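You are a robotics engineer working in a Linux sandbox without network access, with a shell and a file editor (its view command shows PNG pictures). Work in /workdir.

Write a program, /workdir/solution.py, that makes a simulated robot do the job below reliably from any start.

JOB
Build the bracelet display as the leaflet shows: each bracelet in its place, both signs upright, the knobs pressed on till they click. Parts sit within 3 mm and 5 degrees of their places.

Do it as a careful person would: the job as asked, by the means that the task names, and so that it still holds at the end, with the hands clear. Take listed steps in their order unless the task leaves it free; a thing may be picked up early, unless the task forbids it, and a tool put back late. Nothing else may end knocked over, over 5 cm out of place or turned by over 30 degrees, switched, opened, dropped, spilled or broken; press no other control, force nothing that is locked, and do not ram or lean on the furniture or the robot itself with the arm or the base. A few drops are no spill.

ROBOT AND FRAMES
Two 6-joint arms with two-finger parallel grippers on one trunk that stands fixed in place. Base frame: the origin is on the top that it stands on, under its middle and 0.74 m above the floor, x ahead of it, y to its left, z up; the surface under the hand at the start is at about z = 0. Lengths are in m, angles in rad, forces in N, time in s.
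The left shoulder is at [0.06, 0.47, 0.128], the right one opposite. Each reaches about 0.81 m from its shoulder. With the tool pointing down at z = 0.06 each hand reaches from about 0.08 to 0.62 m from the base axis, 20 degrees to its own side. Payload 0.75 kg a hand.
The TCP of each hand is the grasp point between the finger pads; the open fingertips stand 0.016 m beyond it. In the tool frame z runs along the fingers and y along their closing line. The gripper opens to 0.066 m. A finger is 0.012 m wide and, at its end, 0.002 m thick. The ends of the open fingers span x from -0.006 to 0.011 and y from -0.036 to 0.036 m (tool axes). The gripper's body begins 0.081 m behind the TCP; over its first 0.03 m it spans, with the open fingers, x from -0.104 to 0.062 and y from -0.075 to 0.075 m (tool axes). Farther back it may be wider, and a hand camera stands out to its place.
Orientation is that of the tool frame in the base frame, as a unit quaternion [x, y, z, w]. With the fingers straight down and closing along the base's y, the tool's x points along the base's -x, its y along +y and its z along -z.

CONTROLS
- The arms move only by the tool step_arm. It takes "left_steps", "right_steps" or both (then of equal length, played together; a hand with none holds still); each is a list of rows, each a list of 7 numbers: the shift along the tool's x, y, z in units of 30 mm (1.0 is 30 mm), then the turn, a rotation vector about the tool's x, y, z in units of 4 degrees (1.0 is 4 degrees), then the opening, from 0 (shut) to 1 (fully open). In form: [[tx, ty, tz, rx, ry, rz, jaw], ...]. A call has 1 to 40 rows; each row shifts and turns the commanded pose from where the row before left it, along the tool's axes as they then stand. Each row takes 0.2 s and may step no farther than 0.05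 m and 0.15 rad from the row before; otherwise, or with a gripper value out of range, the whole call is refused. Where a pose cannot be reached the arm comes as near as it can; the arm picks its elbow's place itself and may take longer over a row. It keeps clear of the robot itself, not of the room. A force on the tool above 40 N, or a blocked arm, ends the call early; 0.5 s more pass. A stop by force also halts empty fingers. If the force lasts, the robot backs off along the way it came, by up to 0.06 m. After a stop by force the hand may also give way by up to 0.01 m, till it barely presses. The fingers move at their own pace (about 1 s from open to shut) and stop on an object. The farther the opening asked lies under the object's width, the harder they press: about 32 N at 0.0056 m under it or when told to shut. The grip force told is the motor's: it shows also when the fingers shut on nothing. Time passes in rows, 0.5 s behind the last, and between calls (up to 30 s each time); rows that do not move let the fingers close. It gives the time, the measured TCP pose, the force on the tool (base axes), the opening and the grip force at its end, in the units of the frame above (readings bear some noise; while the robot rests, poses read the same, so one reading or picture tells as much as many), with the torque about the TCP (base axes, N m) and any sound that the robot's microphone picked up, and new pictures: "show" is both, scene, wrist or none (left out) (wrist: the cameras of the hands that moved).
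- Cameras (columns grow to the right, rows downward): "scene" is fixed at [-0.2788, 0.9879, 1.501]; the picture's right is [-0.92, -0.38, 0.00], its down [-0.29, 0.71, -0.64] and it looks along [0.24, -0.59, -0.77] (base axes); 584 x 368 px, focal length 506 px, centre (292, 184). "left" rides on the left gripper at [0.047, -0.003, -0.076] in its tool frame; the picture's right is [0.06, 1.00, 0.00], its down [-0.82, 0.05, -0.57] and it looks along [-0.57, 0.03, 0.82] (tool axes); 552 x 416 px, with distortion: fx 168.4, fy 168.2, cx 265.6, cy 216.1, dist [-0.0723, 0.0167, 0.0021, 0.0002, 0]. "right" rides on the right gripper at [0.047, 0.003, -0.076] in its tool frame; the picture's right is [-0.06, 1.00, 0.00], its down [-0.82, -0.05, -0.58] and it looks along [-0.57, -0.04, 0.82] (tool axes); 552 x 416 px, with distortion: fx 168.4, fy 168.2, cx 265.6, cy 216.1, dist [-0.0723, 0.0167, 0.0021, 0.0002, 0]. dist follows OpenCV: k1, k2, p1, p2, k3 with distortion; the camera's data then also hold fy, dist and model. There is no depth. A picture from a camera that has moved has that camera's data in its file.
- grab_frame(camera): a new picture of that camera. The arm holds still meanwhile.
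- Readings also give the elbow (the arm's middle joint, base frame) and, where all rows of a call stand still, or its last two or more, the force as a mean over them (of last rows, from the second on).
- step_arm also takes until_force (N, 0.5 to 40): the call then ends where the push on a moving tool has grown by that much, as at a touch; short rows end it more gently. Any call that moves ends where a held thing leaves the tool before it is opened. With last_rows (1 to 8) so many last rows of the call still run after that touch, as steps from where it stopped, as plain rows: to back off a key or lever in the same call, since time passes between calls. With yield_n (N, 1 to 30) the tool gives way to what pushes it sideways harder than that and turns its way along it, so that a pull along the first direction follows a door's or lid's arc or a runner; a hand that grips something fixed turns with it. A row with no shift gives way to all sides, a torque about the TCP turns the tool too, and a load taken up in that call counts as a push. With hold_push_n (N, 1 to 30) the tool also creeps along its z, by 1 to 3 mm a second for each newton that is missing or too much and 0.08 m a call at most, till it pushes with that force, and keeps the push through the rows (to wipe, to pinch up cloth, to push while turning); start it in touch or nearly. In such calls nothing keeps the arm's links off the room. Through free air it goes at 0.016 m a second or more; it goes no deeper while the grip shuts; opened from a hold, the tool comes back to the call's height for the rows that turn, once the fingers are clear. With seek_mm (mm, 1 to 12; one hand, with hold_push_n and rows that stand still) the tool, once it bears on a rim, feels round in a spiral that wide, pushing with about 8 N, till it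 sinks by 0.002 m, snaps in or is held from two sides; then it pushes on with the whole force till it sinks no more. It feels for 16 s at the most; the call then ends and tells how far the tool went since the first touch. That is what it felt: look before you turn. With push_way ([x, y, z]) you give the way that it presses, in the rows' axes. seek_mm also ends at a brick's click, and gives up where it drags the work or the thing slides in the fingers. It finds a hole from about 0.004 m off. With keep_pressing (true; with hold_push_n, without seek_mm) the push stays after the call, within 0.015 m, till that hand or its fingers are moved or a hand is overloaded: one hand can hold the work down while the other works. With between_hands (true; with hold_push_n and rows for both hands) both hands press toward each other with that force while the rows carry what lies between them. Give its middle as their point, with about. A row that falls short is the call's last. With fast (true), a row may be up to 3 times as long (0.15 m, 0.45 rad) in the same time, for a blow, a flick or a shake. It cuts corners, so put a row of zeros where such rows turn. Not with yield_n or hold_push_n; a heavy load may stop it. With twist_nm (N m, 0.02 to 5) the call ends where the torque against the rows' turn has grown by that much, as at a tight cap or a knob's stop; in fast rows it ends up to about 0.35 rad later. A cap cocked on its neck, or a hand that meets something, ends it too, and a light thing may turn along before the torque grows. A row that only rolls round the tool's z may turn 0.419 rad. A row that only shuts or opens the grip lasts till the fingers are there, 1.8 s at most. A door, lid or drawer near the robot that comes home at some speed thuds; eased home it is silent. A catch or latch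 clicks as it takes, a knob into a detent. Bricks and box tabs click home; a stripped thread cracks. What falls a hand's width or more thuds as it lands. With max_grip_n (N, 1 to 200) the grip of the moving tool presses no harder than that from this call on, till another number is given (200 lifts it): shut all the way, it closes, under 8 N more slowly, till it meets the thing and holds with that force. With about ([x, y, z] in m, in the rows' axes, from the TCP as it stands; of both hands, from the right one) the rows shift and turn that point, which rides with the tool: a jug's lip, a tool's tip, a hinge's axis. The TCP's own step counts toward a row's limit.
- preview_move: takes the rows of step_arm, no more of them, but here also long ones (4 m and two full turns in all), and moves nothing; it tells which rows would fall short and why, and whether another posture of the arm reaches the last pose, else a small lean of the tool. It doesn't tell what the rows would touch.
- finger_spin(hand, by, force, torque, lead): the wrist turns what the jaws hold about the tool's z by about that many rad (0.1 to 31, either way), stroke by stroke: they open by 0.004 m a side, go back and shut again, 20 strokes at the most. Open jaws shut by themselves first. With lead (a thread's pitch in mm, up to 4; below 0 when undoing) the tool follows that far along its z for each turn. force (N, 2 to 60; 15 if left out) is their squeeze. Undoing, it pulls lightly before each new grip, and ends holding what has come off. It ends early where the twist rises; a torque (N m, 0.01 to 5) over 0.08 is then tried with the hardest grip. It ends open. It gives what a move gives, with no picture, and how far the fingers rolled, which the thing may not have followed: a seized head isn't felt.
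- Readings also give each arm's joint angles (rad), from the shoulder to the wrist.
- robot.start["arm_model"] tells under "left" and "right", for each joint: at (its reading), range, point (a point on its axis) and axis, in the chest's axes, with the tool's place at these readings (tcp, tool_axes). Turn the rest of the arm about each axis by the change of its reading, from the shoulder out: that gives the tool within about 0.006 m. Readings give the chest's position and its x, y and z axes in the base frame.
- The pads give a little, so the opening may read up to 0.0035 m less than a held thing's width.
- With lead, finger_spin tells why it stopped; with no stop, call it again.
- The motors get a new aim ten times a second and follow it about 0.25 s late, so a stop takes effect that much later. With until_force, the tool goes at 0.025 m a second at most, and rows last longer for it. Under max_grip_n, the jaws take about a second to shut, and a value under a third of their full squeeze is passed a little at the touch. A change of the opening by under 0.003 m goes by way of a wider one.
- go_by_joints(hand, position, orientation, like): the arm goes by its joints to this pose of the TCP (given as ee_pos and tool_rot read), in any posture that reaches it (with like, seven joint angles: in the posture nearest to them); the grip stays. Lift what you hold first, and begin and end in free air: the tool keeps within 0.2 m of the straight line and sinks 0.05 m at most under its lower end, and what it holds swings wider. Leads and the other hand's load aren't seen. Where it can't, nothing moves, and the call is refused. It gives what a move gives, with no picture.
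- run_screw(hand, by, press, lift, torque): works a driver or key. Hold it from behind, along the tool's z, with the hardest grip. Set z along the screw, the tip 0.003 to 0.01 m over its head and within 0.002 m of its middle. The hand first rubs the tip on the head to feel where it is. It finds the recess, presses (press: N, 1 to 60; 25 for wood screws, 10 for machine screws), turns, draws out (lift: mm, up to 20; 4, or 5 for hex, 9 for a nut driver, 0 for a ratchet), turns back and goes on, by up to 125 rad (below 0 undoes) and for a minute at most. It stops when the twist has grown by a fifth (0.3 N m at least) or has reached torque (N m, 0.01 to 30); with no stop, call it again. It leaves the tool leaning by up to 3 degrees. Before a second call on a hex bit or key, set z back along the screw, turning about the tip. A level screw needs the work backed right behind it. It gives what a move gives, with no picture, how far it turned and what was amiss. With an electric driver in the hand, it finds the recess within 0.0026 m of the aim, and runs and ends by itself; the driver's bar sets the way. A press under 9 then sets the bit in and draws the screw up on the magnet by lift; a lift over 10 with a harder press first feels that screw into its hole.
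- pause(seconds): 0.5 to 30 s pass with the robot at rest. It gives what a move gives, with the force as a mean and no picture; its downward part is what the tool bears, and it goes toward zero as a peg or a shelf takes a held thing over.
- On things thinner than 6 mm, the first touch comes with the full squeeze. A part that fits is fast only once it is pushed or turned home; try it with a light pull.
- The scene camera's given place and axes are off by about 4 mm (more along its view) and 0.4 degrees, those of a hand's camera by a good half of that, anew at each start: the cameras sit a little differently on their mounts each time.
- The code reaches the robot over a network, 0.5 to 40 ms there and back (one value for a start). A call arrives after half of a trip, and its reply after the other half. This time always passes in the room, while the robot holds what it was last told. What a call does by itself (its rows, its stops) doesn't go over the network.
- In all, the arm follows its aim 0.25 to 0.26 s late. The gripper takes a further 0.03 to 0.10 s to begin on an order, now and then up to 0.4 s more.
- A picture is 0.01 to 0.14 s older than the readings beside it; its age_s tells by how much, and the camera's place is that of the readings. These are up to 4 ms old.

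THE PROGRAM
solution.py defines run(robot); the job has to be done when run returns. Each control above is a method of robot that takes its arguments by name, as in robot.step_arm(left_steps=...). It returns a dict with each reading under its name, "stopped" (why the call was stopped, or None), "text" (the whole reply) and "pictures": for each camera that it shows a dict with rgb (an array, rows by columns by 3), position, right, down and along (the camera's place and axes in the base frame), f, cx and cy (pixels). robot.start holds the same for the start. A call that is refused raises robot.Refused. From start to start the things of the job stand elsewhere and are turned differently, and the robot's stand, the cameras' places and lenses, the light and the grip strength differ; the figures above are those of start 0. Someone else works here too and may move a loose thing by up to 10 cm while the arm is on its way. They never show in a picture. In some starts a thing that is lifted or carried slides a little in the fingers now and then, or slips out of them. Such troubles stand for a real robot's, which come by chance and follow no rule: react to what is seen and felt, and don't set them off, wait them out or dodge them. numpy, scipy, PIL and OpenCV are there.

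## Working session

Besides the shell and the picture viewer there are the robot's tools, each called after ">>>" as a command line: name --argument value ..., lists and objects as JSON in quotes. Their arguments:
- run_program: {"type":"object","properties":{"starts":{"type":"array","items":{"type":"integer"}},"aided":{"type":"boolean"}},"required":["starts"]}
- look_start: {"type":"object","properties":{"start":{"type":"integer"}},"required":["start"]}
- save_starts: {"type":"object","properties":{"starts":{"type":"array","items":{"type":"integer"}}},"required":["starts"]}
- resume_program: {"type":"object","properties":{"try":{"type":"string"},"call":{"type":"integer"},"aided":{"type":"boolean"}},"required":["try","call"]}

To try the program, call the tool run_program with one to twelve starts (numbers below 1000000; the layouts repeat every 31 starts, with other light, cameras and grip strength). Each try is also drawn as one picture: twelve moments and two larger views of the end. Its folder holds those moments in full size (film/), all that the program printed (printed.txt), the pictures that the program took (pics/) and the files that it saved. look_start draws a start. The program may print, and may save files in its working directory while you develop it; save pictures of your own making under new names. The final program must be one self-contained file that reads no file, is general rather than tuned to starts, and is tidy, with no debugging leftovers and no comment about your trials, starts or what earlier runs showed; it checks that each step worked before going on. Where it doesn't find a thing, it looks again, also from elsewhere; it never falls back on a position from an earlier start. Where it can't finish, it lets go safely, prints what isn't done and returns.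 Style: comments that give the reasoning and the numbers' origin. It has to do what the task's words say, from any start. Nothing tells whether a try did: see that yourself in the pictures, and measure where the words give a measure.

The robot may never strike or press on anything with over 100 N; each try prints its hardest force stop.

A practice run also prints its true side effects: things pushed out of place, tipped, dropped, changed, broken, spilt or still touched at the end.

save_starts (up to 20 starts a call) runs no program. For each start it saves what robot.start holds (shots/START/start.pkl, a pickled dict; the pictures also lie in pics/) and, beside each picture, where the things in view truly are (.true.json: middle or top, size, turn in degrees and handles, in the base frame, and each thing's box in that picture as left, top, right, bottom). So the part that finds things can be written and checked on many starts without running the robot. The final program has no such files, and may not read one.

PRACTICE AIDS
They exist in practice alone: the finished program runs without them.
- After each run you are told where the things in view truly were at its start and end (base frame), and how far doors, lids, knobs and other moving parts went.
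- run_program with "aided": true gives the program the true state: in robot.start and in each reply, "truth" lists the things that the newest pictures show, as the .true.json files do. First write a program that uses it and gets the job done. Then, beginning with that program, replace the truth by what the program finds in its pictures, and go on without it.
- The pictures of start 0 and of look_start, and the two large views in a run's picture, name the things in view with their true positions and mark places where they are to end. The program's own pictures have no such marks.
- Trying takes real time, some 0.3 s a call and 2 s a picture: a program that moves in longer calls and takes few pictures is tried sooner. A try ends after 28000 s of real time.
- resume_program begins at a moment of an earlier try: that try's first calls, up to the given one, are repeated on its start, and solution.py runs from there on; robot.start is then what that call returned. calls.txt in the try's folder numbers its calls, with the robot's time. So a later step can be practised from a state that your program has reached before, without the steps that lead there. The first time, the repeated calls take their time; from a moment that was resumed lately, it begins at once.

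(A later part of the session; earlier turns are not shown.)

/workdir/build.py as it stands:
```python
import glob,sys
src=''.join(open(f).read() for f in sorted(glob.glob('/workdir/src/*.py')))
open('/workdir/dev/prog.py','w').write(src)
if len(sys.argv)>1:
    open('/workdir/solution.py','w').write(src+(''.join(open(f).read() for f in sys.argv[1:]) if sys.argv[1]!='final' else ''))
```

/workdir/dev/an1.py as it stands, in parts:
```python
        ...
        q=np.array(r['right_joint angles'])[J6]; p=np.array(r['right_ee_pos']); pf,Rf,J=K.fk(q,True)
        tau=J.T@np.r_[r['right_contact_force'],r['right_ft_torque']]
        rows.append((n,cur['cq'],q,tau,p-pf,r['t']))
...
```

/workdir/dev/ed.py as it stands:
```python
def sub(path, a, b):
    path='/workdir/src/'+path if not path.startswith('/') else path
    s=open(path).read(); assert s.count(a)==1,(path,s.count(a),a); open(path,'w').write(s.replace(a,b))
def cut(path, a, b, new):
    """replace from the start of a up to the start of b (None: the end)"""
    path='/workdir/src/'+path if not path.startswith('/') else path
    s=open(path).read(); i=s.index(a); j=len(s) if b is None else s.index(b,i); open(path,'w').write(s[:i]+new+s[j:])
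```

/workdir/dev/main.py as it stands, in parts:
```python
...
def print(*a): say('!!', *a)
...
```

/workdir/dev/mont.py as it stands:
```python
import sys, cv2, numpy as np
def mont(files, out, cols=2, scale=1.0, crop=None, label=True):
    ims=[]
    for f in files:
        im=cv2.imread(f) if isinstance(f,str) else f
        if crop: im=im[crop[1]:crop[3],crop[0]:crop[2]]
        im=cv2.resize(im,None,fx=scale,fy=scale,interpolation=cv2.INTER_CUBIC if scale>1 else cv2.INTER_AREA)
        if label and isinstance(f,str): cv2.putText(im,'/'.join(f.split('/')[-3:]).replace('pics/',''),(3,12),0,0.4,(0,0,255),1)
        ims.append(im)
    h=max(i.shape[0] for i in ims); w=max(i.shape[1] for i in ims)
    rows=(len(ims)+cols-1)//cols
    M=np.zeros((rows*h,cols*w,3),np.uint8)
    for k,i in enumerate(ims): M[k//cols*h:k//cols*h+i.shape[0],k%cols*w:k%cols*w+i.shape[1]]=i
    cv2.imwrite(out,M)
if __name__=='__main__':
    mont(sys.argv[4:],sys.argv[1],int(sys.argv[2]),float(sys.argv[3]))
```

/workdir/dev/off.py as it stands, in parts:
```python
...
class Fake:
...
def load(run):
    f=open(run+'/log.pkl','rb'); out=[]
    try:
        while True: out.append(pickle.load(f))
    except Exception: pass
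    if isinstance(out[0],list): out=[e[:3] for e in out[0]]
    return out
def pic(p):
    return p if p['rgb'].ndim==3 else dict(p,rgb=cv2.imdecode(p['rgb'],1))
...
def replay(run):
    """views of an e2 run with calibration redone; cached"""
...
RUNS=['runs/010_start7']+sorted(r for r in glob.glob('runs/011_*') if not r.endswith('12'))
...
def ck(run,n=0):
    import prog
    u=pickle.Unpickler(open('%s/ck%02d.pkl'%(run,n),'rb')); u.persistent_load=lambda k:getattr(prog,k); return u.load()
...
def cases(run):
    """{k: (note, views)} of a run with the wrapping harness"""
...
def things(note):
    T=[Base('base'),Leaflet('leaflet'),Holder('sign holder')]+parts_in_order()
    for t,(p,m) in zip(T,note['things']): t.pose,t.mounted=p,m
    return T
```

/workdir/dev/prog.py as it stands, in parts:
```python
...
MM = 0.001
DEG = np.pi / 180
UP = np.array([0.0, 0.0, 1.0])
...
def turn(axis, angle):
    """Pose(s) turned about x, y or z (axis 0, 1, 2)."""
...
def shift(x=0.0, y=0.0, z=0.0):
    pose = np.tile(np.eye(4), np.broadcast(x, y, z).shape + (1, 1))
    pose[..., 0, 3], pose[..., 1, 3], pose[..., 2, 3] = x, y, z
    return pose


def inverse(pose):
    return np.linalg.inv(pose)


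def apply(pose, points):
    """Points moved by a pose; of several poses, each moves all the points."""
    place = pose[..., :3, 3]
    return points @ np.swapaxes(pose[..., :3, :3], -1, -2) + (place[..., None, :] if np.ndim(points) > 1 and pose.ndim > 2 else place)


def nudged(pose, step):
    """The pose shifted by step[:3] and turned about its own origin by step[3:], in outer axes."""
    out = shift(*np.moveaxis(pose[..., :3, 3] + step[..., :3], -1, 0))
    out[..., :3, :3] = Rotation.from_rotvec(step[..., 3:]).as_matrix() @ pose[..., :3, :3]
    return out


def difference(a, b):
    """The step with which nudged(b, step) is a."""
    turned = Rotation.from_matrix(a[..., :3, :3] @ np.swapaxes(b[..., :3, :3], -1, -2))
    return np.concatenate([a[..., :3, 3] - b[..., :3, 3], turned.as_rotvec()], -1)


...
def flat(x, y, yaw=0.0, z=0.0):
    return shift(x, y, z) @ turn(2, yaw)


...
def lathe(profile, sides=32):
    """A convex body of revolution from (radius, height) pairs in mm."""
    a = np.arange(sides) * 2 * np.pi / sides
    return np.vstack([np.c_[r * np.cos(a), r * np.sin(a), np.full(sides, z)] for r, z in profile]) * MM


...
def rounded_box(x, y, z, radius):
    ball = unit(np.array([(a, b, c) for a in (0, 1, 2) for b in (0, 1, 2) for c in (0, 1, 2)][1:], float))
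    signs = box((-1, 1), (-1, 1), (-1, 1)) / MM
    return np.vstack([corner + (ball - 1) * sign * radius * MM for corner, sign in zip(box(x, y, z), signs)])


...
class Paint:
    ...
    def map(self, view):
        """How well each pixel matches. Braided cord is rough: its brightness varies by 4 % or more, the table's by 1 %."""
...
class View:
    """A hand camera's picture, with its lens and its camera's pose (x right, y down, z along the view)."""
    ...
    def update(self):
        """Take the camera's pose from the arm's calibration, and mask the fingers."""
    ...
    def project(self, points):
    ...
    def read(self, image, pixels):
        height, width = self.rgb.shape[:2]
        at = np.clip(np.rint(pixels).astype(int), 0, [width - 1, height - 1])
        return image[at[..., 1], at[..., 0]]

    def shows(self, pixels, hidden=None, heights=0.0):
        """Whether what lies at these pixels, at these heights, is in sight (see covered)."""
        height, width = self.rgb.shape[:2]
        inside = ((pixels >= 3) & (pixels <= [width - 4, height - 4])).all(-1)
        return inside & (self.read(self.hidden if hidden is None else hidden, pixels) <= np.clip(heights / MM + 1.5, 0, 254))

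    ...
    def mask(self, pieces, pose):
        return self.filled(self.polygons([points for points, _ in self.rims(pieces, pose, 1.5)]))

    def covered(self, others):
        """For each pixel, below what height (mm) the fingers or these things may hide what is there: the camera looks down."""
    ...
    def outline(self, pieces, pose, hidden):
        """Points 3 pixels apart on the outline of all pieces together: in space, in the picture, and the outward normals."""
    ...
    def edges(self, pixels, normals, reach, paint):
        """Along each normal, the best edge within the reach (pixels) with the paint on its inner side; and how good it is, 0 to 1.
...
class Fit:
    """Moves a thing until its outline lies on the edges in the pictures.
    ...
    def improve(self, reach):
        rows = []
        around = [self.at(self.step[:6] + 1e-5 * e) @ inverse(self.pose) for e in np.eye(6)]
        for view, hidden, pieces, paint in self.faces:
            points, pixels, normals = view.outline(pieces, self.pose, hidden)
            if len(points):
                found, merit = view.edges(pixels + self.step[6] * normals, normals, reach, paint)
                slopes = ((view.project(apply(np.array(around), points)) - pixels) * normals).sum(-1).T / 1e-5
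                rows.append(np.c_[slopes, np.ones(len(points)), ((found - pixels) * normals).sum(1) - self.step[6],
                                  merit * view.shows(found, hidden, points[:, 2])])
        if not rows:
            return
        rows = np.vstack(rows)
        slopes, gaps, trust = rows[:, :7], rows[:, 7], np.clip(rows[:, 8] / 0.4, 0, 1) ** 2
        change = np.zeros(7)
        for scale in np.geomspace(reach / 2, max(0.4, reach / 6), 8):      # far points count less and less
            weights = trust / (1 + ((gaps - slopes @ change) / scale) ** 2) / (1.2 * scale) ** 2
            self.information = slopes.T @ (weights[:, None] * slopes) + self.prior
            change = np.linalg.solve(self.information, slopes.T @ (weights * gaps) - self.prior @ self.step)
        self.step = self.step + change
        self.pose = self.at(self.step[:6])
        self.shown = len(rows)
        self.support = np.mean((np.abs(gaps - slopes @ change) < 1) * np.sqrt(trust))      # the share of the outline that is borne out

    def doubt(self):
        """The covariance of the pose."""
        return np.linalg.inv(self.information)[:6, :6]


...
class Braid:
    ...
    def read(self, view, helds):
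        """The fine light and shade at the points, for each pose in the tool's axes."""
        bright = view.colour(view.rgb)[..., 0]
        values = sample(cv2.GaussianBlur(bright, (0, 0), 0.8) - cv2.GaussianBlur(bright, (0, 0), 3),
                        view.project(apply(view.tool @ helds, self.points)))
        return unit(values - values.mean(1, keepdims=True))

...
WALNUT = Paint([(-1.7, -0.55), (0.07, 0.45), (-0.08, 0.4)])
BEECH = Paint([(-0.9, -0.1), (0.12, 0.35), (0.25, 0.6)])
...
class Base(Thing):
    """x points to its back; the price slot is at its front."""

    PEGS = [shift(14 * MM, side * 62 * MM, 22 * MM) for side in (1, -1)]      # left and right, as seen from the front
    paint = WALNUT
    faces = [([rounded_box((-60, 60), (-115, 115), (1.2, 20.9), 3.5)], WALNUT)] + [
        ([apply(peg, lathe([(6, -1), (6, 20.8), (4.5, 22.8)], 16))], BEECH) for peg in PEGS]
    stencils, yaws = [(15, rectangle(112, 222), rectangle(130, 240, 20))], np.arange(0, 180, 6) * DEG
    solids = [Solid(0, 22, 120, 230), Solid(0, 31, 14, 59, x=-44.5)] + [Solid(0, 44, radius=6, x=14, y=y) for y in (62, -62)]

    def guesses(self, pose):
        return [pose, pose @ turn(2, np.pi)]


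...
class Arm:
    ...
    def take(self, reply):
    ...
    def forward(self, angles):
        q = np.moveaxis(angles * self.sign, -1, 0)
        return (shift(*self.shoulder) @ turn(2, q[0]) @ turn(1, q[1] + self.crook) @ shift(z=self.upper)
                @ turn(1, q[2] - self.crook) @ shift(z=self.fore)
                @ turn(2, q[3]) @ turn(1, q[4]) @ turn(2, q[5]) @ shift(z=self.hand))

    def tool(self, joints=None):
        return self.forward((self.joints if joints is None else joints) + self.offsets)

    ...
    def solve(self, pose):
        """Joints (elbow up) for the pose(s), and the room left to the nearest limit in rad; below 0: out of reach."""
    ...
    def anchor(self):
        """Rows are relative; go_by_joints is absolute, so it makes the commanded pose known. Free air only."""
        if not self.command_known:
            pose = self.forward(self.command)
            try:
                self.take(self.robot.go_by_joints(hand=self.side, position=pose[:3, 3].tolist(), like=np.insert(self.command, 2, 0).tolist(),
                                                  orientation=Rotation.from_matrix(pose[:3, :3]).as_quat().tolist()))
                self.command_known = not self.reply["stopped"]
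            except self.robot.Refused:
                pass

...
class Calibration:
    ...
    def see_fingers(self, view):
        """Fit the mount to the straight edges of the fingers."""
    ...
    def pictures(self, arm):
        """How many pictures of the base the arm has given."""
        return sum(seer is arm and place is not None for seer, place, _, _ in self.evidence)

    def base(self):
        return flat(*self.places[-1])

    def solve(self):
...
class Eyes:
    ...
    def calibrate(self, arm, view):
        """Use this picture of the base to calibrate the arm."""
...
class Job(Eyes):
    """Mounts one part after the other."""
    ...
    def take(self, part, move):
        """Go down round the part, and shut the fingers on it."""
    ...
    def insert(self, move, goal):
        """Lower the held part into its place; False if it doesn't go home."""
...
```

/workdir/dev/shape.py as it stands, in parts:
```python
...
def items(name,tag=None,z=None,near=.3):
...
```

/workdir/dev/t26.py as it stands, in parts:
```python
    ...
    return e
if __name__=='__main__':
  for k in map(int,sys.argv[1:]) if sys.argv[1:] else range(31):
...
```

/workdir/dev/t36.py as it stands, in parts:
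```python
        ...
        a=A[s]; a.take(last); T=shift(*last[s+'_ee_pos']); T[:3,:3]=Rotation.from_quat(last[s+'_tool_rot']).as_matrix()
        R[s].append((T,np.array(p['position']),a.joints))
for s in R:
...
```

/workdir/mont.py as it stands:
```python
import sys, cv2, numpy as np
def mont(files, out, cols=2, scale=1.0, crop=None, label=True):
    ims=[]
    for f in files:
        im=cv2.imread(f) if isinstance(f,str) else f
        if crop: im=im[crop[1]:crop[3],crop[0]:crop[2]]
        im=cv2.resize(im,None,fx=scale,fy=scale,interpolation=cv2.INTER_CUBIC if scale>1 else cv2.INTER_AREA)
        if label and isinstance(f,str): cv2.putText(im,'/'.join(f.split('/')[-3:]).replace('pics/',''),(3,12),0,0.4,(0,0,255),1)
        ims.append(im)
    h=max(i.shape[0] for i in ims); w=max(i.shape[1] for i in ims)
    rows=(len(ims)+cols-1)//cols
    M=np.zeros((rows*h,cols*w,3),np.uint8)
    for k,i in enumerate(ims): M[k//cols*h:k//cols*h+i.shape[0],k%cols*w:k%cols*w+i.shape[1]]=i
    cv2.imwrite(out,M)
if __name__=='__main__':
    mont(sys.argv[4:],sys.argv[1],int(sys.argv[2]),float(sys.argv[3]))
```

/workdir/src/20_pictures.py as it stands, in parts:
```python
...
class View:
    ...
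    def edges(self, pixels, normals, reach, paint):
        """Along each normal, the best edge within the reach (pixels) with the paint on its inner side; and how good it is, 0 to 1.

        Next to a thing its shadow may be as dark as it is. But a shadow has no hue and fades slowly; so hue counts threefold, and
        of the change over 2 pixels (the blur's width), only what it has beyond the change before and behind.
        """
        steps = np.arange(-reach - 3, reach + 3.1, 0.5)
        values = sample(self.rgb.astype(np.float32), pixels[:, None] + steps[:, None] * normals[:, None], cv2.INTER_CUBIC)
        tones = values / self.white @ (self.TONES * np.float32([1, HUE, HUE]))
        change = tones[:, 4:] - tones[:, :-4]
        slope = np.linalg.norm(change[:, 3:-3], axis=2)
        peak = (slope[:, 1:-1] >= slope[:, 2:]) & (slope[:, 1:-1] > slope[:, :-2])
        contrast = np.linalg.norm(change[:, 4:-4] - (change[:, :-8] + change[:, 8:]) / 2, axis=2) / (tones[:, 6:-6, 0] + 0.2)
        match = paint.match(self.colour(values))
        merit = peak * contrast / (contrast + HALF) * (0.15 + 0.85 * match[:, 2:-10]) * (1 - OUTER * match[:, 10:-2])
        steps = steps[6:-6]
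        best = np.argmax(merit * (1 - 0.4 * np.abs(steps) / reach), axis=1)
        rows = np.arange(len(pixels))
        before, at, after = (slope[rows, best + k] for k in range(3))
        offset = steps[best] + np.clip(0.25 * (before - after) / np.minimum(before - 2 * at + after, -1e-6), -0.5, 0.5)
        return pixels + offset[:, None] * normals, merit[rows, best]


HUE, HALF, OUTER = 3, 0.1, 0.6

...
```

```bash
cd /workdir && cat > dev/shape2.py <<'E'
from off import *
def shapefit(thing,make,p0,sig,items,spread,its=3,reach=12,least=.6):
    """items: [views,pose,others]; make(p)->faces; last parameter = edge bias (px)"""
    p=np.array(p0,float)
    for it in range(its):
        rows=[]; thing.faces=make(p); sup=[]
        for k,item in enumerate(items):
            f=Fit(thing,item[1],item[0],spread,reach if it==0 else 3,others=item[2]); item[1]=f.pose; sup.append(f.support)
            if f.support<least: continue
            for v in item[0]:
                hid=v.covered(item[2])
                for j,(pieces,paint) in enumerate(thing.faces):
                    full=v.mask(pieces,f.pose)
                    for i,pc in enumerate(pieces):
                        P,px,n=v.outline([pc],f.pose,hid)
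                        if not len(P): continue
                        e,m=v.edges(px,n,3,paint); off=((e-px)*n).sum(1)
                        J=np.stack([((v.project(P+1e-5*a)-px)*n).sum(1)/1e-5 for a in np.eye(3)],1); g=np.linalg.norm(J,axis=1); N=J/g[:,None]
                        ok=(m>.3)&v.shows(e,hid,P[:,2])&((v.read(full,px+1.8*n)==0)|(len(pieces)==1))
                        if ok.any():
                            Pl=apply(inverse(f.pose),P[ok]); Nl=N[ok]@f.pose[:3,:3]
                            rows.append((k,j,i,Nl,(Nl*Pl).sum(1)+off[ok]/g[ok],g[ok],np.c_[Nl,np.cross(Pl,Nl)]))
        def res(p):
            F=make(p); return [((N@F[j][0][i].T).max(1)-d)*g+p[-1] for k,j,i,N,d,g,A in rows]
        t=np.zeros((len(items),6))
        for _ in range(6):
            r0=res(p); dr=[res(p+1e-2*e) for e in np.eye(len(p))]; H=np.diag(np.array(sig,float)**-2); b=H@(p0-p); per=[]; allr=[]
            for k in range(len(items)):
                ii=[n for n,r in enumerate(rows) if r[0]==k]
                if not ii: continue
                A=np.vstack([rows[n][6]*rows[n][5][:,None] for n in ii]); r=np.concatenate([r0[n] for n in ii]); G=np.array([np.concatenate([d[n] for n in ii])-r for d in dr]).T/1e-2
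                w=1/(1+((r+A@t[k])/.4)**2)/.5**2; allr.append(r+A@t[k]); Ai=np.linalg.inv(A.T@(w[:,None]*A)+np.diag(np.array(spread)**-2.)); C=G.T@(w[:,None]*A)
                H+=G.T@(w[:,None]*G)-C@Ai@C.T; b+=-G.T@(w*r)+C@Ai@A.T@(w*r); per.append((k,Ai,A.T@(w*r),C))
            dp=np.linalg.solve(H,b); p=p+dp
            for k,Ai,u,C in per: t[k]=-Ai@(u+C.T@dp)
    print(p.round(2).tolist(),'\n sd',np.sqrt(np.diag(np.linalg.inv(H))).round(2).tolist(),'med px %.3f'%np.median(abs(np.concatenate(allr))),'support',np.round(np.percentile(sup,[0,25,50]),2),len(items))
    return p
E
cat > dev/t39.py <<'E'
from shape2 import *
mk=lambda p:[([rounded_box((-p[0],p[0]),(-p[1],p[1]),(p[2],p[3]),p[4])],WALNUT)]+[([apply(shift(p[5]*MM,s*p[6]*MM),lathe([(p[7],21),(p[7],p[8]-2),(p[9],p[8])],24))],BEECH) for s in(1,-1)]
for r in RUNS[:5]:
    V,T,B=replay(r); I=[[[v],B,[]] for v in V if v.tag=='base']
    print(r); shapefit(Base('b'),mk,[60,115,1.2,20.9,3.5,14,62,6,44,4.5,0],[1,.01,3,3,3,1,1,1,.01,1,1],I,[.02]*3+[.05]*3)
E
time python3 dev/t39.py
```

```text
runs/010_start7
[60.14, 115.0, 0.99, 21.08, 3.39, 13.91, 62.03, 5.99, 44.0, 3.86, -0.31] 
 sd [0.08, 0.01, 0.43, 0.3, 0.35, 0.1, 0.09, 0.11, 0.01, 0.35, 0.12] med px 0.089 support [0.95 0.96 0.97] 10
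runs/011_start10
[60.09, 115.0, 0.98, 21.37, 3.15, 14.02, 62.05, 6.04, 44.0, 3.81, -0.31] 
 sd [0.09, 0.01, 0.35, 0.31, 0.4, 0.08, 0.09, 0.1, 0.01, 0.48, 0.11] med px 0.105 support [0.88 0.94 0.97] 10
runs/011_start17
[60.11, 115.0, 0.89, 21.09, 3.15, 13.9, 61.97, 6.11, 44.0, 4.01, -0.36] 
 sd [0.08, 0.01, 0.48, 0.31, 0.42, 0.09, 0.1, 0.12, 0.01, 0.39, 0.12] med px 0.085 support [0.94 0.96 0.98] 10
runs/011_start22
[60.06, 115.0, 1.11, 21.26, 2.94, 14.03, 62.06, 5.97, 44.0, 3.91, -0.23] 
 sd [0.08, 0.01, 0.47, 0.3, 0.38, 0.09, 0.1, 0.11, 0.01, 0.51, 0.12] med px 0.079 support [0.94 0.98 0.98] 10
runs/011_start27
[60.07, 115.0, 1.18, 21.22, 3.08, 14.1, 62.06, 5.92, 44.0, 3.79, -0.23] 
 sd [0.08, 0.01, 0.47, 0.32, 0.37, 0.09, 0.12, 0.13, 0.01, 0.44, 0.14] med px 0.087 support [0.92 0.96 0.97] 10
real	0m13.258s
user	0m13.221s
sys	0m0.196s
```

```bash
cd /workdir && python3 - <<'E'
import sys; sys.path.insert(0,'/workdir/dev')
from ed import *
sub('20_pictures.py',"tones = values / self.white @ (self.TONES * np.float32([1, HUE, HUE]))","tones = (values.clip(0) / self.white) ** GAMMA @ (self.TONES * np.float32([1, HUE, HUE]))")
sub('20_pictures.py',"HUE, HALF, OUTER = 3, 0.1, 0.6","HUE, HALF, OUTER, GAMMA = 3, 0.1, 0.6, 1.0")
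E
python3 build.py; sed -i 's/^for r in RUNS\[:5\]:/import prog\nfor r,prog.GAMMA in [(r,g) for r in RUNS[:3] for g in (1.5,2.2)]:/' dev/t39.py; python3 dev/t39.py | grep -v sd
```

```text
runs/010_start7
[60.22, 115.0, 1.03, 21.45, 3.57, 13.9, 62.0, 5.85, 44.0, 3.65, -0.32] 
runs/010_start7
[60.26, 115.0, 1.44, 21.7, 3.63, 13.91, 61.97, 5.63, 44.0, 3.42, -0.22] 
runs/011_start10
[60.21, 115.0, 1.29, 21.56, 3.14, 14.01, 62.03, 5.9, 44.0, 3.73, -0.3] 
runs/011_start10
[60.4, 115.0, 1.39, 21.92, 3.56, 13.98, 61.92, 5.74, 44.0, 3.58, -0.34] 
runs/011_start17
[60.16, 115.0, 1.02, 21.25, 3.27, 13.88, 61.92, 5.93, 44.0, 3.77, -0.32] 
runs/011_start17
[60.24, 115.0, 0.98, 21.49, 3.51, 13.81, 61.82, 5.79, 44.0, 3.72, -0.33] 
```

```bash
cd /workdir && python3 - <<'E'
import sys; sys.path.insert(0,'/workdir/dev')
from ed import *
sub('20_pictures.py',"tones = (values.clip(0) / self.white) ** GAMMA @ (self.TONES * np.float32([1, HUE, HUE]))","tones = values / self.white @ (self.TONES * np.float32([1, HUE, HUE]))")
sub('20_pictures.py',"HUE, HALF, OUTER, GAMMA = 3, 0.1, 0.6, 1.0","HUE, HALF, OUTER, BIAS = 3, 0.1, 0.6, 0.0")
sub('20_pictures.py',"((found - pixels) * normals).sum(1) - self.step[6],","((found - pixels) * normals).sum(1) - self.step[6] + BIAS,")
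E
python3 build.py; cat > dev/t35.py <<'E'
from off import *
import prog
log=load('runs/020_start0'); C=cases('runs/021_start0')
def trial(name):
    job=Job(Fake(log[0][2])); A={a.side:a for a in job.arms}; b=prog.BIAS; prog.BIAS=0
    for a in job.arms: job.calibration.see_fingers(View(pic(log[0][2]['pictures'][a.side]),a))
    raw=[]; prog.BIAS=b
    for e in log[1:]:
        if e[0]=='note': break
        if e[0]=='refused': continue
        if e[0]!='grab_frame': last=e[2]; continue
        for s,p in e[2]['pictures'].items(): A[s].take(last); raw.append((s,p,A[s].joints,A[s].opening,p.get('age_s')))
    for i,(s,p,j,o,_) in enumerate(raw[:16]):
        a=A[s]; a.joints,a.opening=j,o; v=View(pic(p),a)
        if i%8>=3 or not job.calibration.pictures(a): job.calibrate(a,v)
    print(name,[a.offsets*1e3 for a in job.arms],job.base.pose[:2,3]*1e3); rows={'left':[],'right':[]}
    for k,(n,V) in C.items():
        if n['what']!='base' or k>96: continue
        T=things(n); B=T[0]; b=[t for v in V for t in (v.truth or []) if t['name']=='display base'][-1]
        nom=shift(0,b['centre'][1]+.08)@job.base.pose
        for t in T[3:]:
            if t.mounted: t.pose=nom@t.place
        others=[t for t in T[1:] if t.pose is not None]; riders=[t for t in others if t.mounted and isinstance(t,(Roll,Bar))]
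        for v in V:
            v.arm=A[v.arm.side]; v.update()
            f=Fit(B,nom,[v],[.01]*3+[.03]*3,14,others=others,riders=riders)
            if f.support>.75: rows[v.arm.side].append(f.step[:3]*1e3)
    for s,r in rows.items(): print('  ',s,len(r),np.mean(r,0),np.std(r,0))
trial('old')
Base.faces[0]=([rounded_box((-60,60),(-115,115),(1.0,21.2),3.15)],WALNUT); trial('shape')
prog.BIAS=.3; trial('shape+bias')
prog.BIAS=.6; trial('shape+bias.6')
E
python3 dev/t35.py
```

```text
old [array([ -8.67, -12.88,  12.11,  53.24,  16.14,  -6.42]), array([ -7.98, -17.22,  16.36,  38.18,  22.41,  -5.14])] [352.28 -79.03]
   left 8 [ 0.26 -1.93  1.69] [1.01 0.89 1.49]
   right 28 [0.53 1.68 1.68] [0.79 0.86 0.72]
shape [array([ -9.96, -12.89,  10.78,  52.83,  16.56,  -7.07]), array([ -8.77, -17.08,  15.1 ,  37.35,  22.5 ,  -5.86])] [353.16 -79.11]
   left 8 [ 0.31 -1.78  1.74] [1.04 0.87 1.55]
   right 28 [0.44 1.52 1.66] [0.73 0.81 0.82]
shape+bias [array([ -9.35, -13.05,  11.56,  53.26,  16.49,  -6.68]), array([ -8.25, -17.14,  15.85,  37.89,  22.11,  -5.58])] [352.6  -79.14]
   left 8 [ 0.63 -1.87  1.87] [0.92 0.92 1.58]
   right 28 [0.52 1.55 2.13] [0.69 0.75 0.76]
shape+bias.6 [array([ -8.98, -12.99,  12.12,  53.84,  16.43,  -6.3 ]), array([ -7.78, -16.84,  15.97,  38.31,  22.15,  -5.53])] [352.13 -79.17]
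   left 8 [ 0.67 -1.88  1.96] [0.94 0.9  1.62]
   right 28 [0.62 1.61 2.59] [0.65 0.76 0.92]
```

```bash
cd /workdir && cat > dev/t37.py <<'E'
from off import *
import os
Base.faces[0]=([rounded_box((-60,60),(-115,115),(1.0,21.2),3.15)],WALNUT)
log=load('runs/020_start0'); job=Job(Fake(log[0][2])); A={a.side:a for a in job.arms}
for a in job.arms: job.calibration.see_fingers(View(pic(log[0][2]['pictures'][a.side]),a))
M0={a.side:job.calibration.mounts[a].copy() for a in job.arms}
old=ck('runs/020_start0',0); rows=[]
for a,b in zip(job.arms,old.arms): a.offsets,a.mount=b.offsets,b.mount
for e in log[1:]:
    if e[0]=='note': break
    if e[0]=='refused': continue
    if e[0]!='grab_frame': last=e[2]; continue
    for s,p in e[2]['pictures'].items():
        A[s].take(last); v=View(pic(p),A[s]); f=Fit(old.base,old.base.pose,[v],[.02]*3+[.05]*3,14)
        if f.support>.75 and f.shown>50: rows.append((0,s,v.joints,inverse(v.pose)@f.pose,f.doubt(),old.base.pose))
nom0=pickle.load(open('tmp/rows.pkl','rb'))[0][5]
rows+=[r[:5]+(old.base.pose@inverse(nom0)@r[5],) for r in pickle.load(open('tmp/rows.pkl','rb')) if r[0]<47]
rows=[r for r in rows if r[1]=='right']
a=A['right']; m0=M0['right']; print(len(rows))
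noise=np.diag(np.repeat([0.3*MM,1.0e-3],3)**2)
def torq(q):
    r1=a.upper*np.sin(q[1]+a.crook); r2=a.fore*np.sin(q[1]+q[2]); T=a.forward(q); h=T[:3,2]
    rad=np.array([np.cos(q[0]*a.sign[0]),np.sin(q[0]*a.sign[0]),0]); ax4=(T@turn(2,-q[5]*a.sign[5]))[:3,1]
    return np.array([0,r1+r2,r2,np.cross(h,UP)@(rad*np.sin(q[1]+q[2])+UP*np.cos(q[1]+q[2])),np.cross(h,UP)@ax4,0])
def fit(name,ex,post=lambda p:np.eye(4),show=0):
    def res(x,raw=False):
        out=[]
        for k,s,q,seen,cov,nom in rows:
            d=x[:6]+ex(x[15:],q)
            e=difference(a.forward(q+d)@nudged(a.given_mount,x[6:12])@seen,post(x[15:])@flat(x[12],x[13],x[14])@nom)
            out.append(e if raw else np.linalg.solve(np.linalg.cholesky(cov+noise),e))
        return np.array(out) if raw else np.r_[np.ravel(out),x[:6]/.04,(x[6:12]-m0)/np.repeat([.5e-3,3e-3],3),x[15:]/.05]
    r=least_squares(res,np.r_[np.zeros(6),m0,np.zeros(9)],loss='soft_l1',x_scale=1e-2)
    print(name,'cost %.0f'%r.cost,'rms',np.sqrt((res(r.x,1)**2).mean(0))*1e3,'\n  ',r.x*1e3)
    if show:
        for row,e in zip(rows,res(r.x,1)): print(row[0],row[2],e*1e3,np.sqrt(np.diag(row[4]))*1e3)
fit('plain',lambda p,q:0,show=1)
fit('flex',lambda p,q:p*torq(q))
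fit('scale',lambda p,q:p*(q-[.9,.4,1.2,0,1.3,0]))
fit('table',lambda p,q:0,lambda p:nudged(np.eye(4),p*[0,0,1,1,1,0]))
E
python3 dev/t37.py
```

```text
16
plain cost 43 rms [0.28 0.33 0.63 3.08 5.33 1.94] 
   [  0.61   2.87  -7.97  54.22  20.82 -10.33   1.    -0.84  -2.09   1.49  -3.87  -2.4   -3.17   2.69  12.36   0.     0.     0.     0.     0.     0.  ]
0 [ 0.57 -0.09  1.63  0.    1.6   0.57] [-0.06 -0.77  1.71 -5.65 -4.33 -2.57] [0.24 0.71 1.18 4.6  5.75 1.7 ]
0 [ 0.79 -0.    1.93  0.38  0.82 -2.12] [ 0.39  0.01  0.35 -1.76  3.51 -2.07] [0.06 0.11 0.33 1.73 3.24 0.9 ]
0 [ 0.94  0.2   1.55 -0.06  1.03  0.01] [ 0.05 -0.02 -0.32 -0.09 -6.18  0.2 ] [0.09 0.08 0.29 2.15 4.06 1.1 ]
0 [ 1.08 -0.01  1.94 -0.48  0.82  2.12] [-0.26 -0.19  0.16 -5.03  1.35 -1.56] [0.15 0.12 0.32 2.29 4.36 1.5 ]
0 [ 1.    0.17  1.61 -0.06  1.17 -2.37] [ 0.05  0.03  0.36 -4.35  1.05  2.29] [0.07 0.11 0.32 2.43 3.43 0.88]
0 [ 0.94 -0.04  1.97 -0.05  0.59 -0.  ] [ 0.65  0.19 -0.25 -1.43 -6.2  -1.82] [0.14 0.09 0.31 2.02 4.08 1.36]
6 [ 1.08  0.46  1.23 -0.32  1.11  0.71] [-0.1   0.12  0.17 -4.67  2.06 -2.44] [0.1  0.08 0.17 1.82 1.31 1.19]
8 [ 0.83  0.76  0.65  0.28  1.64 -0.88] [-0.23 -0.44  0.57 -0.92 -6.7  -2.76] [0.18 0.25 0.62 2.56 1.71 1.95]
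8 [ 1.14  0.77  0.65 -0.39  1.64  0.9 ] [ 0.38 -0.35 -0.45  0.49 -1.11  2.32] [0.07 0.09 0.2  1.08 1.42 0.81]
20 [ 0.65  0.25  1.53  0.36  1.25 -1.39] [-0.1   0.14 -0.26 -3.5   4.93 -2.28] [0.14 0.13 0.59 4.35 2.48 1.34]
22 [ 0.6   0.39  1.31  0.3   1.4  -0.28] [-0.02  0.79 -0.37 -5.41  0.99 -1.29] [0.12 0.21 0.47 1.47 1.39 0.96]
22 [ 1.07  0.4   1.3  -0.4   1.4   0.3 ] [ 0.04 -0.1   0.59  1.29 -2.32  1.43] [0.08 0.08 0.26 1.22 1.61 0.83]
29 [0.9  0.74 0.68 0.16 1.68 1.71] [-0.44  0.2  -0.89  1.75 -0.15 -1.19] [0.1  0.15 0.72 2.06 2.02 1.31]
31 [ 0.85  0.77  0.63  0.28  1.63 -0.87] [-0.3  -0.13  0.04 -0.75 -7.38 -2.26] [0.19 0.25 0.64 2.66 1.67 2.06]
31 [ 1.13  0.76  0.63 -0.39  1.64  0.89] [ 0.17 -0.17 -0.19 -0.12  0.03  1.99] [0.08 0.1  0.25 1.19 1.51 0.9 ]
45 [ 0.82  0.34  1.34 -0.05  1.44  0.02] [-0.29 -0.04  1.06  1.   14.44 -0.22] [0.1  0.15 0.88 3.01 4.07 1.13]
flex cost 42 rms [0.24 0.32 0.62 3.23 5.39 1.89] 
   [ 1.43  0.33 -8.41 54.08 21.34 -9.96  1.04 -0.84 -1.66  1.62 -4.23 -2.4  -3.77  2.49 12.69  0.    1.39  5.79 -3.4  -1.34  0.  ]
scale cost 41 rms [0.26 0.37 0.66 3.21 5.48 1.66] 
   [ 0.32  3.24 -9.86 54.13 22.23 -9.44  1.01 -0.81 -1.85  1.86 -4.04 -2.44 -2.93  3.1  11.12 -0.87  2.15  2.44 -2.23  1.36  0.04]
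table cost 37 rms [0.19 0.34 0.58 2.54 5.39 1.56] 
   [  2.19   2.51  -9.08  52.72  23.2  -10.55   0.84  -0.79  -2.93   1.7   -3.48  -2.49  -3.85   1.78  14.16   0.     0.     0.66  -3.01  -1.1    0.  ]
```

```bash
cd /workdir && python3 - <<'E'
import sys; sys.path.insert(0,'/workdir/dev')
from ed import *
sub('20_pictures.py',"HUE, HALF, OUTER, BIAS = 3, 0.1, 0.6, 0.0","HUE, HALF, OUTER = 3, 0.1, 0.6")
sub('20_pictures.py'," - self.step[6] + BIAS,"," - self.step[6],")
sub('25_parts.py',"(1.2, 20.9), 3.5)","(1, 21.2), 3.2)")
sub('25_parts.py',"lathe([(6, -1), (6, 20.8), (4.5, 22.8)], 16)","lathe([(6, -1), (6, 20), (3.9, 22)], 16)")
E
python3 build.py; cat > dev/t33.py <<'E'
from off import *
import prog
C=[(r,k,n,V) for r in ('020','021') for k,(n,V) in cases(glob.glob('runs/%s*'%r)[0]).items() if n['what']=='base']
C=[c for c in C if c[0]=='021' and c[1]<106 or c[0]=='020' and c[1]<22]
def ev(show=False,reach=14):
    out=[]
    for r,k,n,V in C:
      for v in V:
        T=things(n); B=T[0]; b=[t for v in V for t in (v.truth or []) if t['name']=='display base'][-1]
        nom=flat(b['centre'][0]-6.5e-3,b['centre'][1]+(1.8e-3 if n['side']=='right' else -.5e-3),(b['yaw']+90)*DEG); res=[]
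        for d in ((0,0),(4,4),(-4,-4),(4,-4),(-4,4)):
            p0=shift(d[0]*MM,d[1]*MM)@nom
            for t in T[3:]:
                if t.mounted: t.pose=p0@t.place
            others=[t for t in T[1:] if t.pose is not None]
            riders=[t for t in others if t.mounted and isinstance(t,(Roll,Bar))]
            f=Fit(B,p0,[v],[5*MM,5*MM,2*MM,.005,.005,.02],reach,others=others,riders=riders)
            res.append(np.r_[(apply(f.pose,np.array([.014,0,.08]))-apply(nom,np.array([.014,0,.08])))*1e3,f.support])
        res=np.array(res); b=res[:,3].argmax(); e=np.abs(res[:,:2]-res[b,:2]).max(1); out.append(np.r_[res[b],(e>1).sum(),res[e>1,3].max(initial=0)])
        if show and ((e>1).any() or res[b,3]<.88): print(r,k,n['side'][0],res[b],e,res[:,3])
    out=np.array(out); print(reach,prog.HUE,prog.HALF,prog.OUTER,'mean',out.mean(0),'std',out.std(0)[:3],'bad',out[:,4].sum(),len(out)*5,'min support %.2f'%out[:,3].min())
ev(True); ev(reach=20)
prog.OUTER=.75; ev()
prog.OUTER=.6; prog.HUE=4; ev()
E
time python3 dev/t33.py
```

```text
021 33 l [ 0.21 -1.99  3.81  0.8 ] [0.02 0.   0.02 0.01 0.02] [0.79 0.8  0.78 0.79 0.79]
021 61 l [-0.56 -2.55  3.54  0.84] [0.   0.67 0.05 0.04 0.11] [0.84 0.79 0.84 0.81 0.8 ]
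021 95 l [-1.01 -0.24  1.08  0.82] [0.3  0.22 0.   0.19 0.09] [0.81 0.78 0.82 0.8  0.82]
021 96 l [-1.12 -1.42  2.44  0.82] [0.24 0.27 0.   0.25 0.08] [0.8  0.8  0.82 0.79 0.82]
021 96 l [-0.74 -0.22  0.97  0.84] [0.   0.05 0.07 0.03 0.06] [0.84 0.82 0.83 0.82 0.83]
021 102 r [-1.51  1.27 -0.11  0.84] [1.4  1.22 0.29 1.15 0.  ] [0.84 0.8  0.82 0.8  0.84]
021 104 r [-0.99  0.46 -0.29  0.88] [0.29 0.09 0.1  0.1  0.  ] [0.84 0.86 0.87 0.84 0.88]
14 3 0.1 0.6 mean [0.08 0.21 1.11 0.95 0.07 0.02] std [0.87 1.08 1.05] bad 3.0 230 min support 0.80
20 3 0.1 0.6 mean [0.07 0.21 1.12 0.95 0.02 0.02] std [0.87 1.07 1.04] bad 1.0 230 min support 0.80
14 3 0.1 0.75 mean [0.11 0.16 1.16 0.92 0.02 0.02] std [0.85 0.97 1.04] bad 1.0 230 min support 0.74
14 4 0.1 0.6 mean [0.07 0.21 1.14 0.95 0.04 0.02] std [0.87 1.08 1.04] bad 2.0 230 min support 0.79
real	1m59.740s
user	1m59.174s
sys	0m0.483s
```

```bash
cd /workdir && cat > dev/t40.py <<'E'
from off import *
import sys
log=load(sys.argv[1]); k0,k1=map(int,sys.argv[2:4]); job=Job(Fake(log[0][2])); A={a.side:a for a in job.arms}; on=False
for e in log:
    if e[0]=='note':
        if e[2]['k']==k0: on=True; n=e[2]; a=A[n['side']]; a.offsets=n['offsets']; B=n['pose']; H=n['held']
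        if e[2]['k']==k1: break
    elif on and e[0]=='step_arm':
        a.take(e[2]); rows=np.array(e[1][a.side+'_steps'])
        print(len(rows),rows[:,:3].sum(0)*30,(inverse(B)@a.tool()@H)[:3,3]*1e3,e[2][a.side+'_contact_force'],'w%.1f'%(a.opening*1e3),e[2].get('heard',''),'%.1f'%e[2]['t'])
E
python3 dev/t40.py runs/021_start0 126 127; echo; python3 dev/t40.py runs/021_start0 114 115; echo; python3 dev/t40.py runs/021_start0 95 96 | head -13
```

```text
1 [ 0.8  -0.65 -7.7 ] [ 11.96 -63.66 120.59] [11.0, 10.1, 2.0] w20.9  1004.2
1 [ 3.38  7.17 -7.67] [ 15.48 -62.27 124.74] [0.0, -0.1, -6.4] w20.9  1005.0
1 [ 0.58 -7.65  6.82] [ 12.93 -61.14 123.07] [11.0, 9.9, 1.7] w20.9  1005.7
1 [-3.68 -0.78 -0.33] [ 11.79 -62.23 122.63] [6.0, 7.0, -2.5] w20.9  1006.5
1 [-0.23  6.97 17.82] [ 13.77 -61.23 116.98] [-9.6, -7.5, -2.2] w20.9  1007.3
2 [-1.67 -6.36 -7.87] [ 11.62 -62.75 113.54] [11.8, 11.3, 0.9] w20.9  1008.2
2 [-5.12 -1.36 28.  ] [ 13.02 -61.79 106.03] [2.8, 0.0, 13.6] w20.9 snap 1009.1
1 [  5.89   5.12 -31.93] [ 14.28 -61.14 111.23] [-4.0, -2.3, -8.3] w20.9  1009.9
1 [0. 0. 0.] [ 15.57 -60.9  113.55] [0.9, 2.1, -4.2] w40.1  1010.8
4 [  7.53   2.21 -42.86] [ 15.4  -61.76 155.89] [-1.1, -0.7, -5.8] w40.1  1012.2
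3 [ -2.36 -65.84 -20.95] [-45.57 -85.27 179.47] [8.9, 8.2, 3.8] w40.1  1013.4
4 [-1.37 67.49 45.86] [ 14.04 -63.27 145.69] [-9.4, -8.5, -3.2] w40.1  1014.8

1 [-2.43 -0.82 13.85] [ 12.62 -62.38 124.33] [1.2, 1.8, 4.7] w20.6  893.0
1 [0.11 0.68 0.93] [ 13.23 -62.58 122.15] [-1.4, 0.9, 3.4] w20.6  893.8
1 [ 0.16  0.73 -0.38] [ 14.68 -61.59 121.67] [-0.1, 1.3, 4.3] w20.6  894.5
1 [ 0.97  0.32 -2.38] [ 14.13 -62.89 121.27] [-6.9, -8.1, -4.1] w20.6  895.3
1 [  3.69  -0.23 -18.94] [ 13.56 -62.34 124.95] [0.3, 1.8, -5.4] w20.6  896.0
1 [-3.44 -0.34 17.8 ] [ 14.02 -61.99 123.18] [-6.6, -6.2, -2.9] w20.6  896.7
4 [-3.57 -1.42 10.97] [ 15.73 -61.89 115.44] [3.1, 0.8, 5.5] w20.6  898.1
2 [-0.89 -0.53  4.91] [ 16.54 -59.96 113.27] [4.8, 5.5, 13.4] w20.6  899.0
2 [ 0.25 -1.77  3.05] [ 16.92 -59.02 112.18] [6.2, 6.4, 11.5] w20.6  899.9
3 [-0.86 -0.27  3.89] [ 16.62 -57.57 110.7 ] [5.4, 3.4, 15.2] w19.7  901.0
3 [-0.9  -0.29  3.87] [ 16.3  -56.4  109.31] [3.5, 3.1, 19.1] w19.6  902.3
4 [-1.98  1.45  3.7 ] [ 16.36 -57.54 104.84] [0.9, 1.5, 14.4] w19.9  903.6
4 [-0.94 -0.3   3.85] [ 17.12 -57.   104.87] [3.0, 2.6, 22.4] w19.7  905.0
4 [-1.05 -0.34  3.79] [ 17.35 -56.77 104.91] [-1.3, -1.1, 23.8] w20.0  906.3
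2 [  7.72   0.72 -25.61] [ 14.53 -60.04 107.94] [-9.3, -7.8, -5.0] w20.0  907.2
7 [  8.91   2.31 -45.16] [ 12.25 -60.31 138.73] [-1.3, -0.1, -8.3] w20.0 pop 909.2
2 [-1.    1.78 -0.11] [ 13.67 -61.93 139.44] [-0.2, 1.3, -7.5] w20.0  910.1

1 [-5.89 -4.06 33.85] [ 17.48  64.07 114.89] [-9.7, 14.5, -3.6] w20.5  740.4
1 [ 11.66   3.78 -31.33] [ 12.43  59.76 122.59] [-0.2, 1.5, -7.0] w20.5  741.2
1 [-9.39 -0.52  6.15] [ 10.06  63.57 121.29] [11.4, -17.9, 2.6] w20.5  741.9
1 [-3.5  -5.2  21.25] [ 15.72  64.41 118.9 ] [-10.4, 14.0, -4.0] w20.5  742.6
1 [ 10.76   1.46 -28.19] [ 14.36  61.8  123.21] [-1.0, -0.7, -7.5] w20.5  743.4
4 [-21.01   3.45  39.81] [ 13.17  64.65 109.82] [2.5, -3.0, 5.8] w20.5  744.7
1 [-1.95  0.27  4.6 ] [ 13.41  64.45 103.76] [0.8, -0.7, 3.9] w20.5  745.4
1 [  9.15   1.33 -22.86] [ 11.84  64.37 103.99] [11.2, -17.7, 1.9] w20.5  746.2
1 [-5.11 -1.76 23.27] [ 13.97  62.96 102.28] [-8.9, 13.8, 0.6] w20.5  746.9
1 [-8.95  3.51  9.5 ] [12.51 62.14 94.29] [3.4, -3.6, 6.1] w20.5  747.6
1 [  8.02  -2.74 -22.07] [12.33 62.17 93.17] [10.4, -16.4, 0.2] w20.5 snap 748.4
4 [ 13.52  -2.7  -20.73] [ 13.24  61.9  109.43] [-0.2, 0.7, -8.8] w20.5  749.7
1 [0. 0. 0.] [ 13.94  61.66 113.43] [-0.4, -0.2, -6.1] w39.5  750.6
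```

```bash
cd /workdir && cat > dev/t41.py <<'E'
from off import *
def series(run):
    log=load(run); job=Job(Fake(log[0][2])); A={a.side:a for a in job.arms}; cmd={}; D={'left':[],'right':[]}
    for e in log[1:]:
        if e[0]=='go_by_joints':
            P=shift(*e[1]['position']); P[:3,:3]=Rotation.from_quat(e[1]['orientation']).as_matrix(); cmd[e[1]['hand']]=P
        if e[0]!='step_arm': continue
        for s,a in A.items():
            if s+'_steps' in e[1] and s in cmd:
                for r in np.array(e[1][s+'_steps']): cmd[s]=cmd[s]@nudged(np.eye(4),np.r_[r[:3]*.03,r[3:6]*4*DEG])
                if e[2]['stopped'] or 'short' in e[2]['text']: cmd.pop(s); continue
                a.take(e[2]); qc=a.solve(cmd[s])[0]; J=difference(a.forward(a.joints+1e-6*np.eye(6)),a.forward(a.joints)[None].repeat(6,0))/1e-6
                D[s].append((a.joints,qc,J@np.r_[e[2][s+'_contact_force'],e[2][s+'_ft_torque']],a.part))
    return A,D
if __name__=='__main__':
  for run in('runs/020_start0','runs/015_start3'):
    A,D=series(run)
    for s,d in D.items():
        if len(d)<20: continue
        q,qc,tau=(np.array([x[i] for x in d]) for i in range(3)); a=A[s]
        r1=a.upper*np.sin(q[:,1]+a.crook); r2=a.fore*np.sin(q[:,1]+q[:,2]); h=a.forward(q)[:,:3,2]; rad=np.c_[np.cos(q[:,0]*a.sign[0]),np.sin(q[:,0]*a.sign[0]),0*r1]; r3=(h*rad).sum(1)
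        print(run,s,len(d))
        for j in range(6):
            M=np.c_[tau[:,j],np.ones(len(q)),r1,r2,r3]; y=(qc-q)[:,j]*1e3; x=np.linalg.lstsq(M,y,rcond=None)[0]
            print('  j',j,x,'res %.2f'%np.std(y-M@x),'tau pct',np.percentile(tau[:,j],[5,25,75,95]))
E
python3 dev/t41.py
```

```text
runs/020_start0 left 68
  j 0 [ -5.2  -20.98   6.58  73.43  -1.57] res 3.83 tau pct [-0.54 -0.21  0.24  0.54]
  j 1 [ -3.7  -12.18  -7.78 -18.04  10.98] res 15.22 tau pct [-2.35 -0.97  1.21  3.  ]
  j 2 [ -2.6  -46.23   6.51 149.44  -6.64] res 7.54 tau pct [-4.12 -2.97  3.09  5.08]
  j 3 [ -0.08   9.7   -0.18 -29.06  -0.79] res 3.58 tau pct [-0.33 -0.07  0.14  0.33]
  j 4 [   0.28   32.37  -12.65 -118.81   -1.73] res 6.12 tau pct [-2.84 -1.69  1.88  3.6 ]
  j 5 [-38.65 -16.06   6.03  49.84   0.32] res 4.53 tau pct [-0.06 -0.03  0.02  0.06]
runs/020_start0 right 322
  j 0 [ -4.24   2.15   1.63 -10.58   3.56] res 4.13 tau pct [-2.94 -0.51  0.46  1.23]
  j 1 [ -3.66 -16.13 -26.36  16.58 -25.94] res 17.49 tau pct [-10.74  -2.32   1.07   3.25]
  j 2 [ -2.22  11.88 -20.93 -79.41  27.71] res 7.93 tau pct [-7.86 -3.97  2.41  5.03]
  j 3 [ -6.25  14.15  -6.41 -39.2  -17.04] res 5.28 tau pct [-0.65 -0.29  0.19  0.66]
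  j 4 [  0.49  -5.89  -5.74  35.27 -15.93] res 6.88 tau pct [-3.61 -2.02  1.1   3.89]
  j 5 [-33.92   1.17   0.66  -6.99   8.03] res 4.97 tau pct [-0.08 -0.03  0.03  0.08]
runs/015_start3 left 27
  j 0 [  2.78 -17.08  -1.84  71.69  -7.03] res 4.13 tau pct [-1.43 -0.4   0.2   0.58]
  j 1 [   1.31   72.37   76.91 -297.36  -80.69] res 9.41 tau pct [-2.05 -1.04  1.55  2.92]
  j 2 [ -2.63  12.66  23.47 -72.37  -6.87] res 6.02 tau pct [-3.79 -2.34  2.25  5.15]
  j 3 [  4.58  -3.56 -13.37  10.95   2.21] res 3.78 tau pct [-0.5  -0.29  0.18  0.45]
  j 4 [  1.23   7.08 -32.7   -8.95   0.04] res 5.28 tau pct [-2.59 -1.15  0.88  3.89]
  j 5 [-63.59 -42.03 -10.17 153.74   0.5 ] res 5.23 tau pct [-0.04 -0.02  0.02  0.03]
runs/015_start3 right 67
  j 0 [-3.71 -9.56 24.58 23.92  2.22] res 3.52 tau pct [-1.17 -0.35  0.18  0.6 ]
  j 1 [ -7.19 -87.46 134.86 271.75 -22.25] res 11.76 tau pct [-5.54 -1.54  0.75  2.6 ]
  j 2 [   2.44  202.08 -354.01 -744.36   39.55] res 18.79 tau pct [-4.04 -2.11  2.21  3.34]
  j 3 [ -1.95 -15.31  39.25  54.38  -1.97] res 5.53 tau pct [-0.39 -0.22  0.09  0.24]
  j 4 [  -5.28 -112.42  237.31  396.15  -30.68] res 10.85 tau pct [-1.85 -0.57  0.98  1.88]
  j 5 [-11.92 -33.31  36.04 110.51  -1.16] res 5.78 tau pct [-0.05 -0.02  0.05  0.09]
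```

```bash
cd /workdir && sed -i "s/J@np.r_\[e\[2\]\[s+'_contact_force'\],e\[2\]\[s+'_ft_torque'\]\],a.part/np.r_[e[2][s+'_contact_force'],e[2][s+'_ft_torque']],J/" dev/t41.py && cat > dev/t42.py <<'E'
from t41 import *
A,D=series('runs/020_start0'); d=D['right']; a=A['right']
q,qc,F,J=(np.array([x[i] for x in d]) for i in range(4)); dq=(qc-q)
r1=a.upper*np.sin(q[:,1]+a.crook); r2=a.fore*np.sin(q[:,1]+q[:,2]); h=a.forward(q)[:,:3,2]; rad=np.c_[np.cos(q[:,0]*a.sign[0]),np.sin(q[:,0]*a.sign[0]),0*r1]; r3=(h*rad).sum(1)
ok=np.abs(dq).max(1)<.1; print(ok.sum(),np.percentile(dq[ok]*1e3,[5,50,95],axis=0))
# F = -J^-1 (K dq - g)
Ji=np.linalg.inv(J)
M=np.concatenate([-Ji*dq[:,None,:],Ji[:,:,1:3],Ji[:,:,1:3]*r1[:,None,None],Ji[:,:,1:3]*r2[:,None,None],Ji[:,:,1:5]*r3[:,None,None]],2)[ok]
for rows in(slice(0,3),slice(3,6)):
    X=M[:,rows].reshape(-1,M.shape[2]); y=F[ok][:,rows].ravel(); x=np.linalg.lstsq(X,y,rcond=None)[0]; print(x,np.std(y-X@x),np.std(y))
E
python3 dev/t42.py
```

```text
322 [[ -5.56 -47.35 -28.68 -11.27 -10.09  -8.62]
 [ -0.66  -7.01  -3.8   -0.26  -0.81   0.29]
 [ 15.18  25.26   8.49   9.58  13.05   9.17]]
[ 125.33   65.73   64.94 -101.63  -32.93    8.62   -2.43   -4.1   -13.41   -8.77    6.65   11.6     6.06    7.      2.52    1.5 ] 6.267461288761381 8.647623883062861
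[53.76 -4.06 -3.1   8.46 20.37  0.19 -0.56 -0.62  2.94  1.1   2.3   2.33  0.05 -0.06  0.05 -0.16] 0.18490830909673905 0.24778893319364123
```

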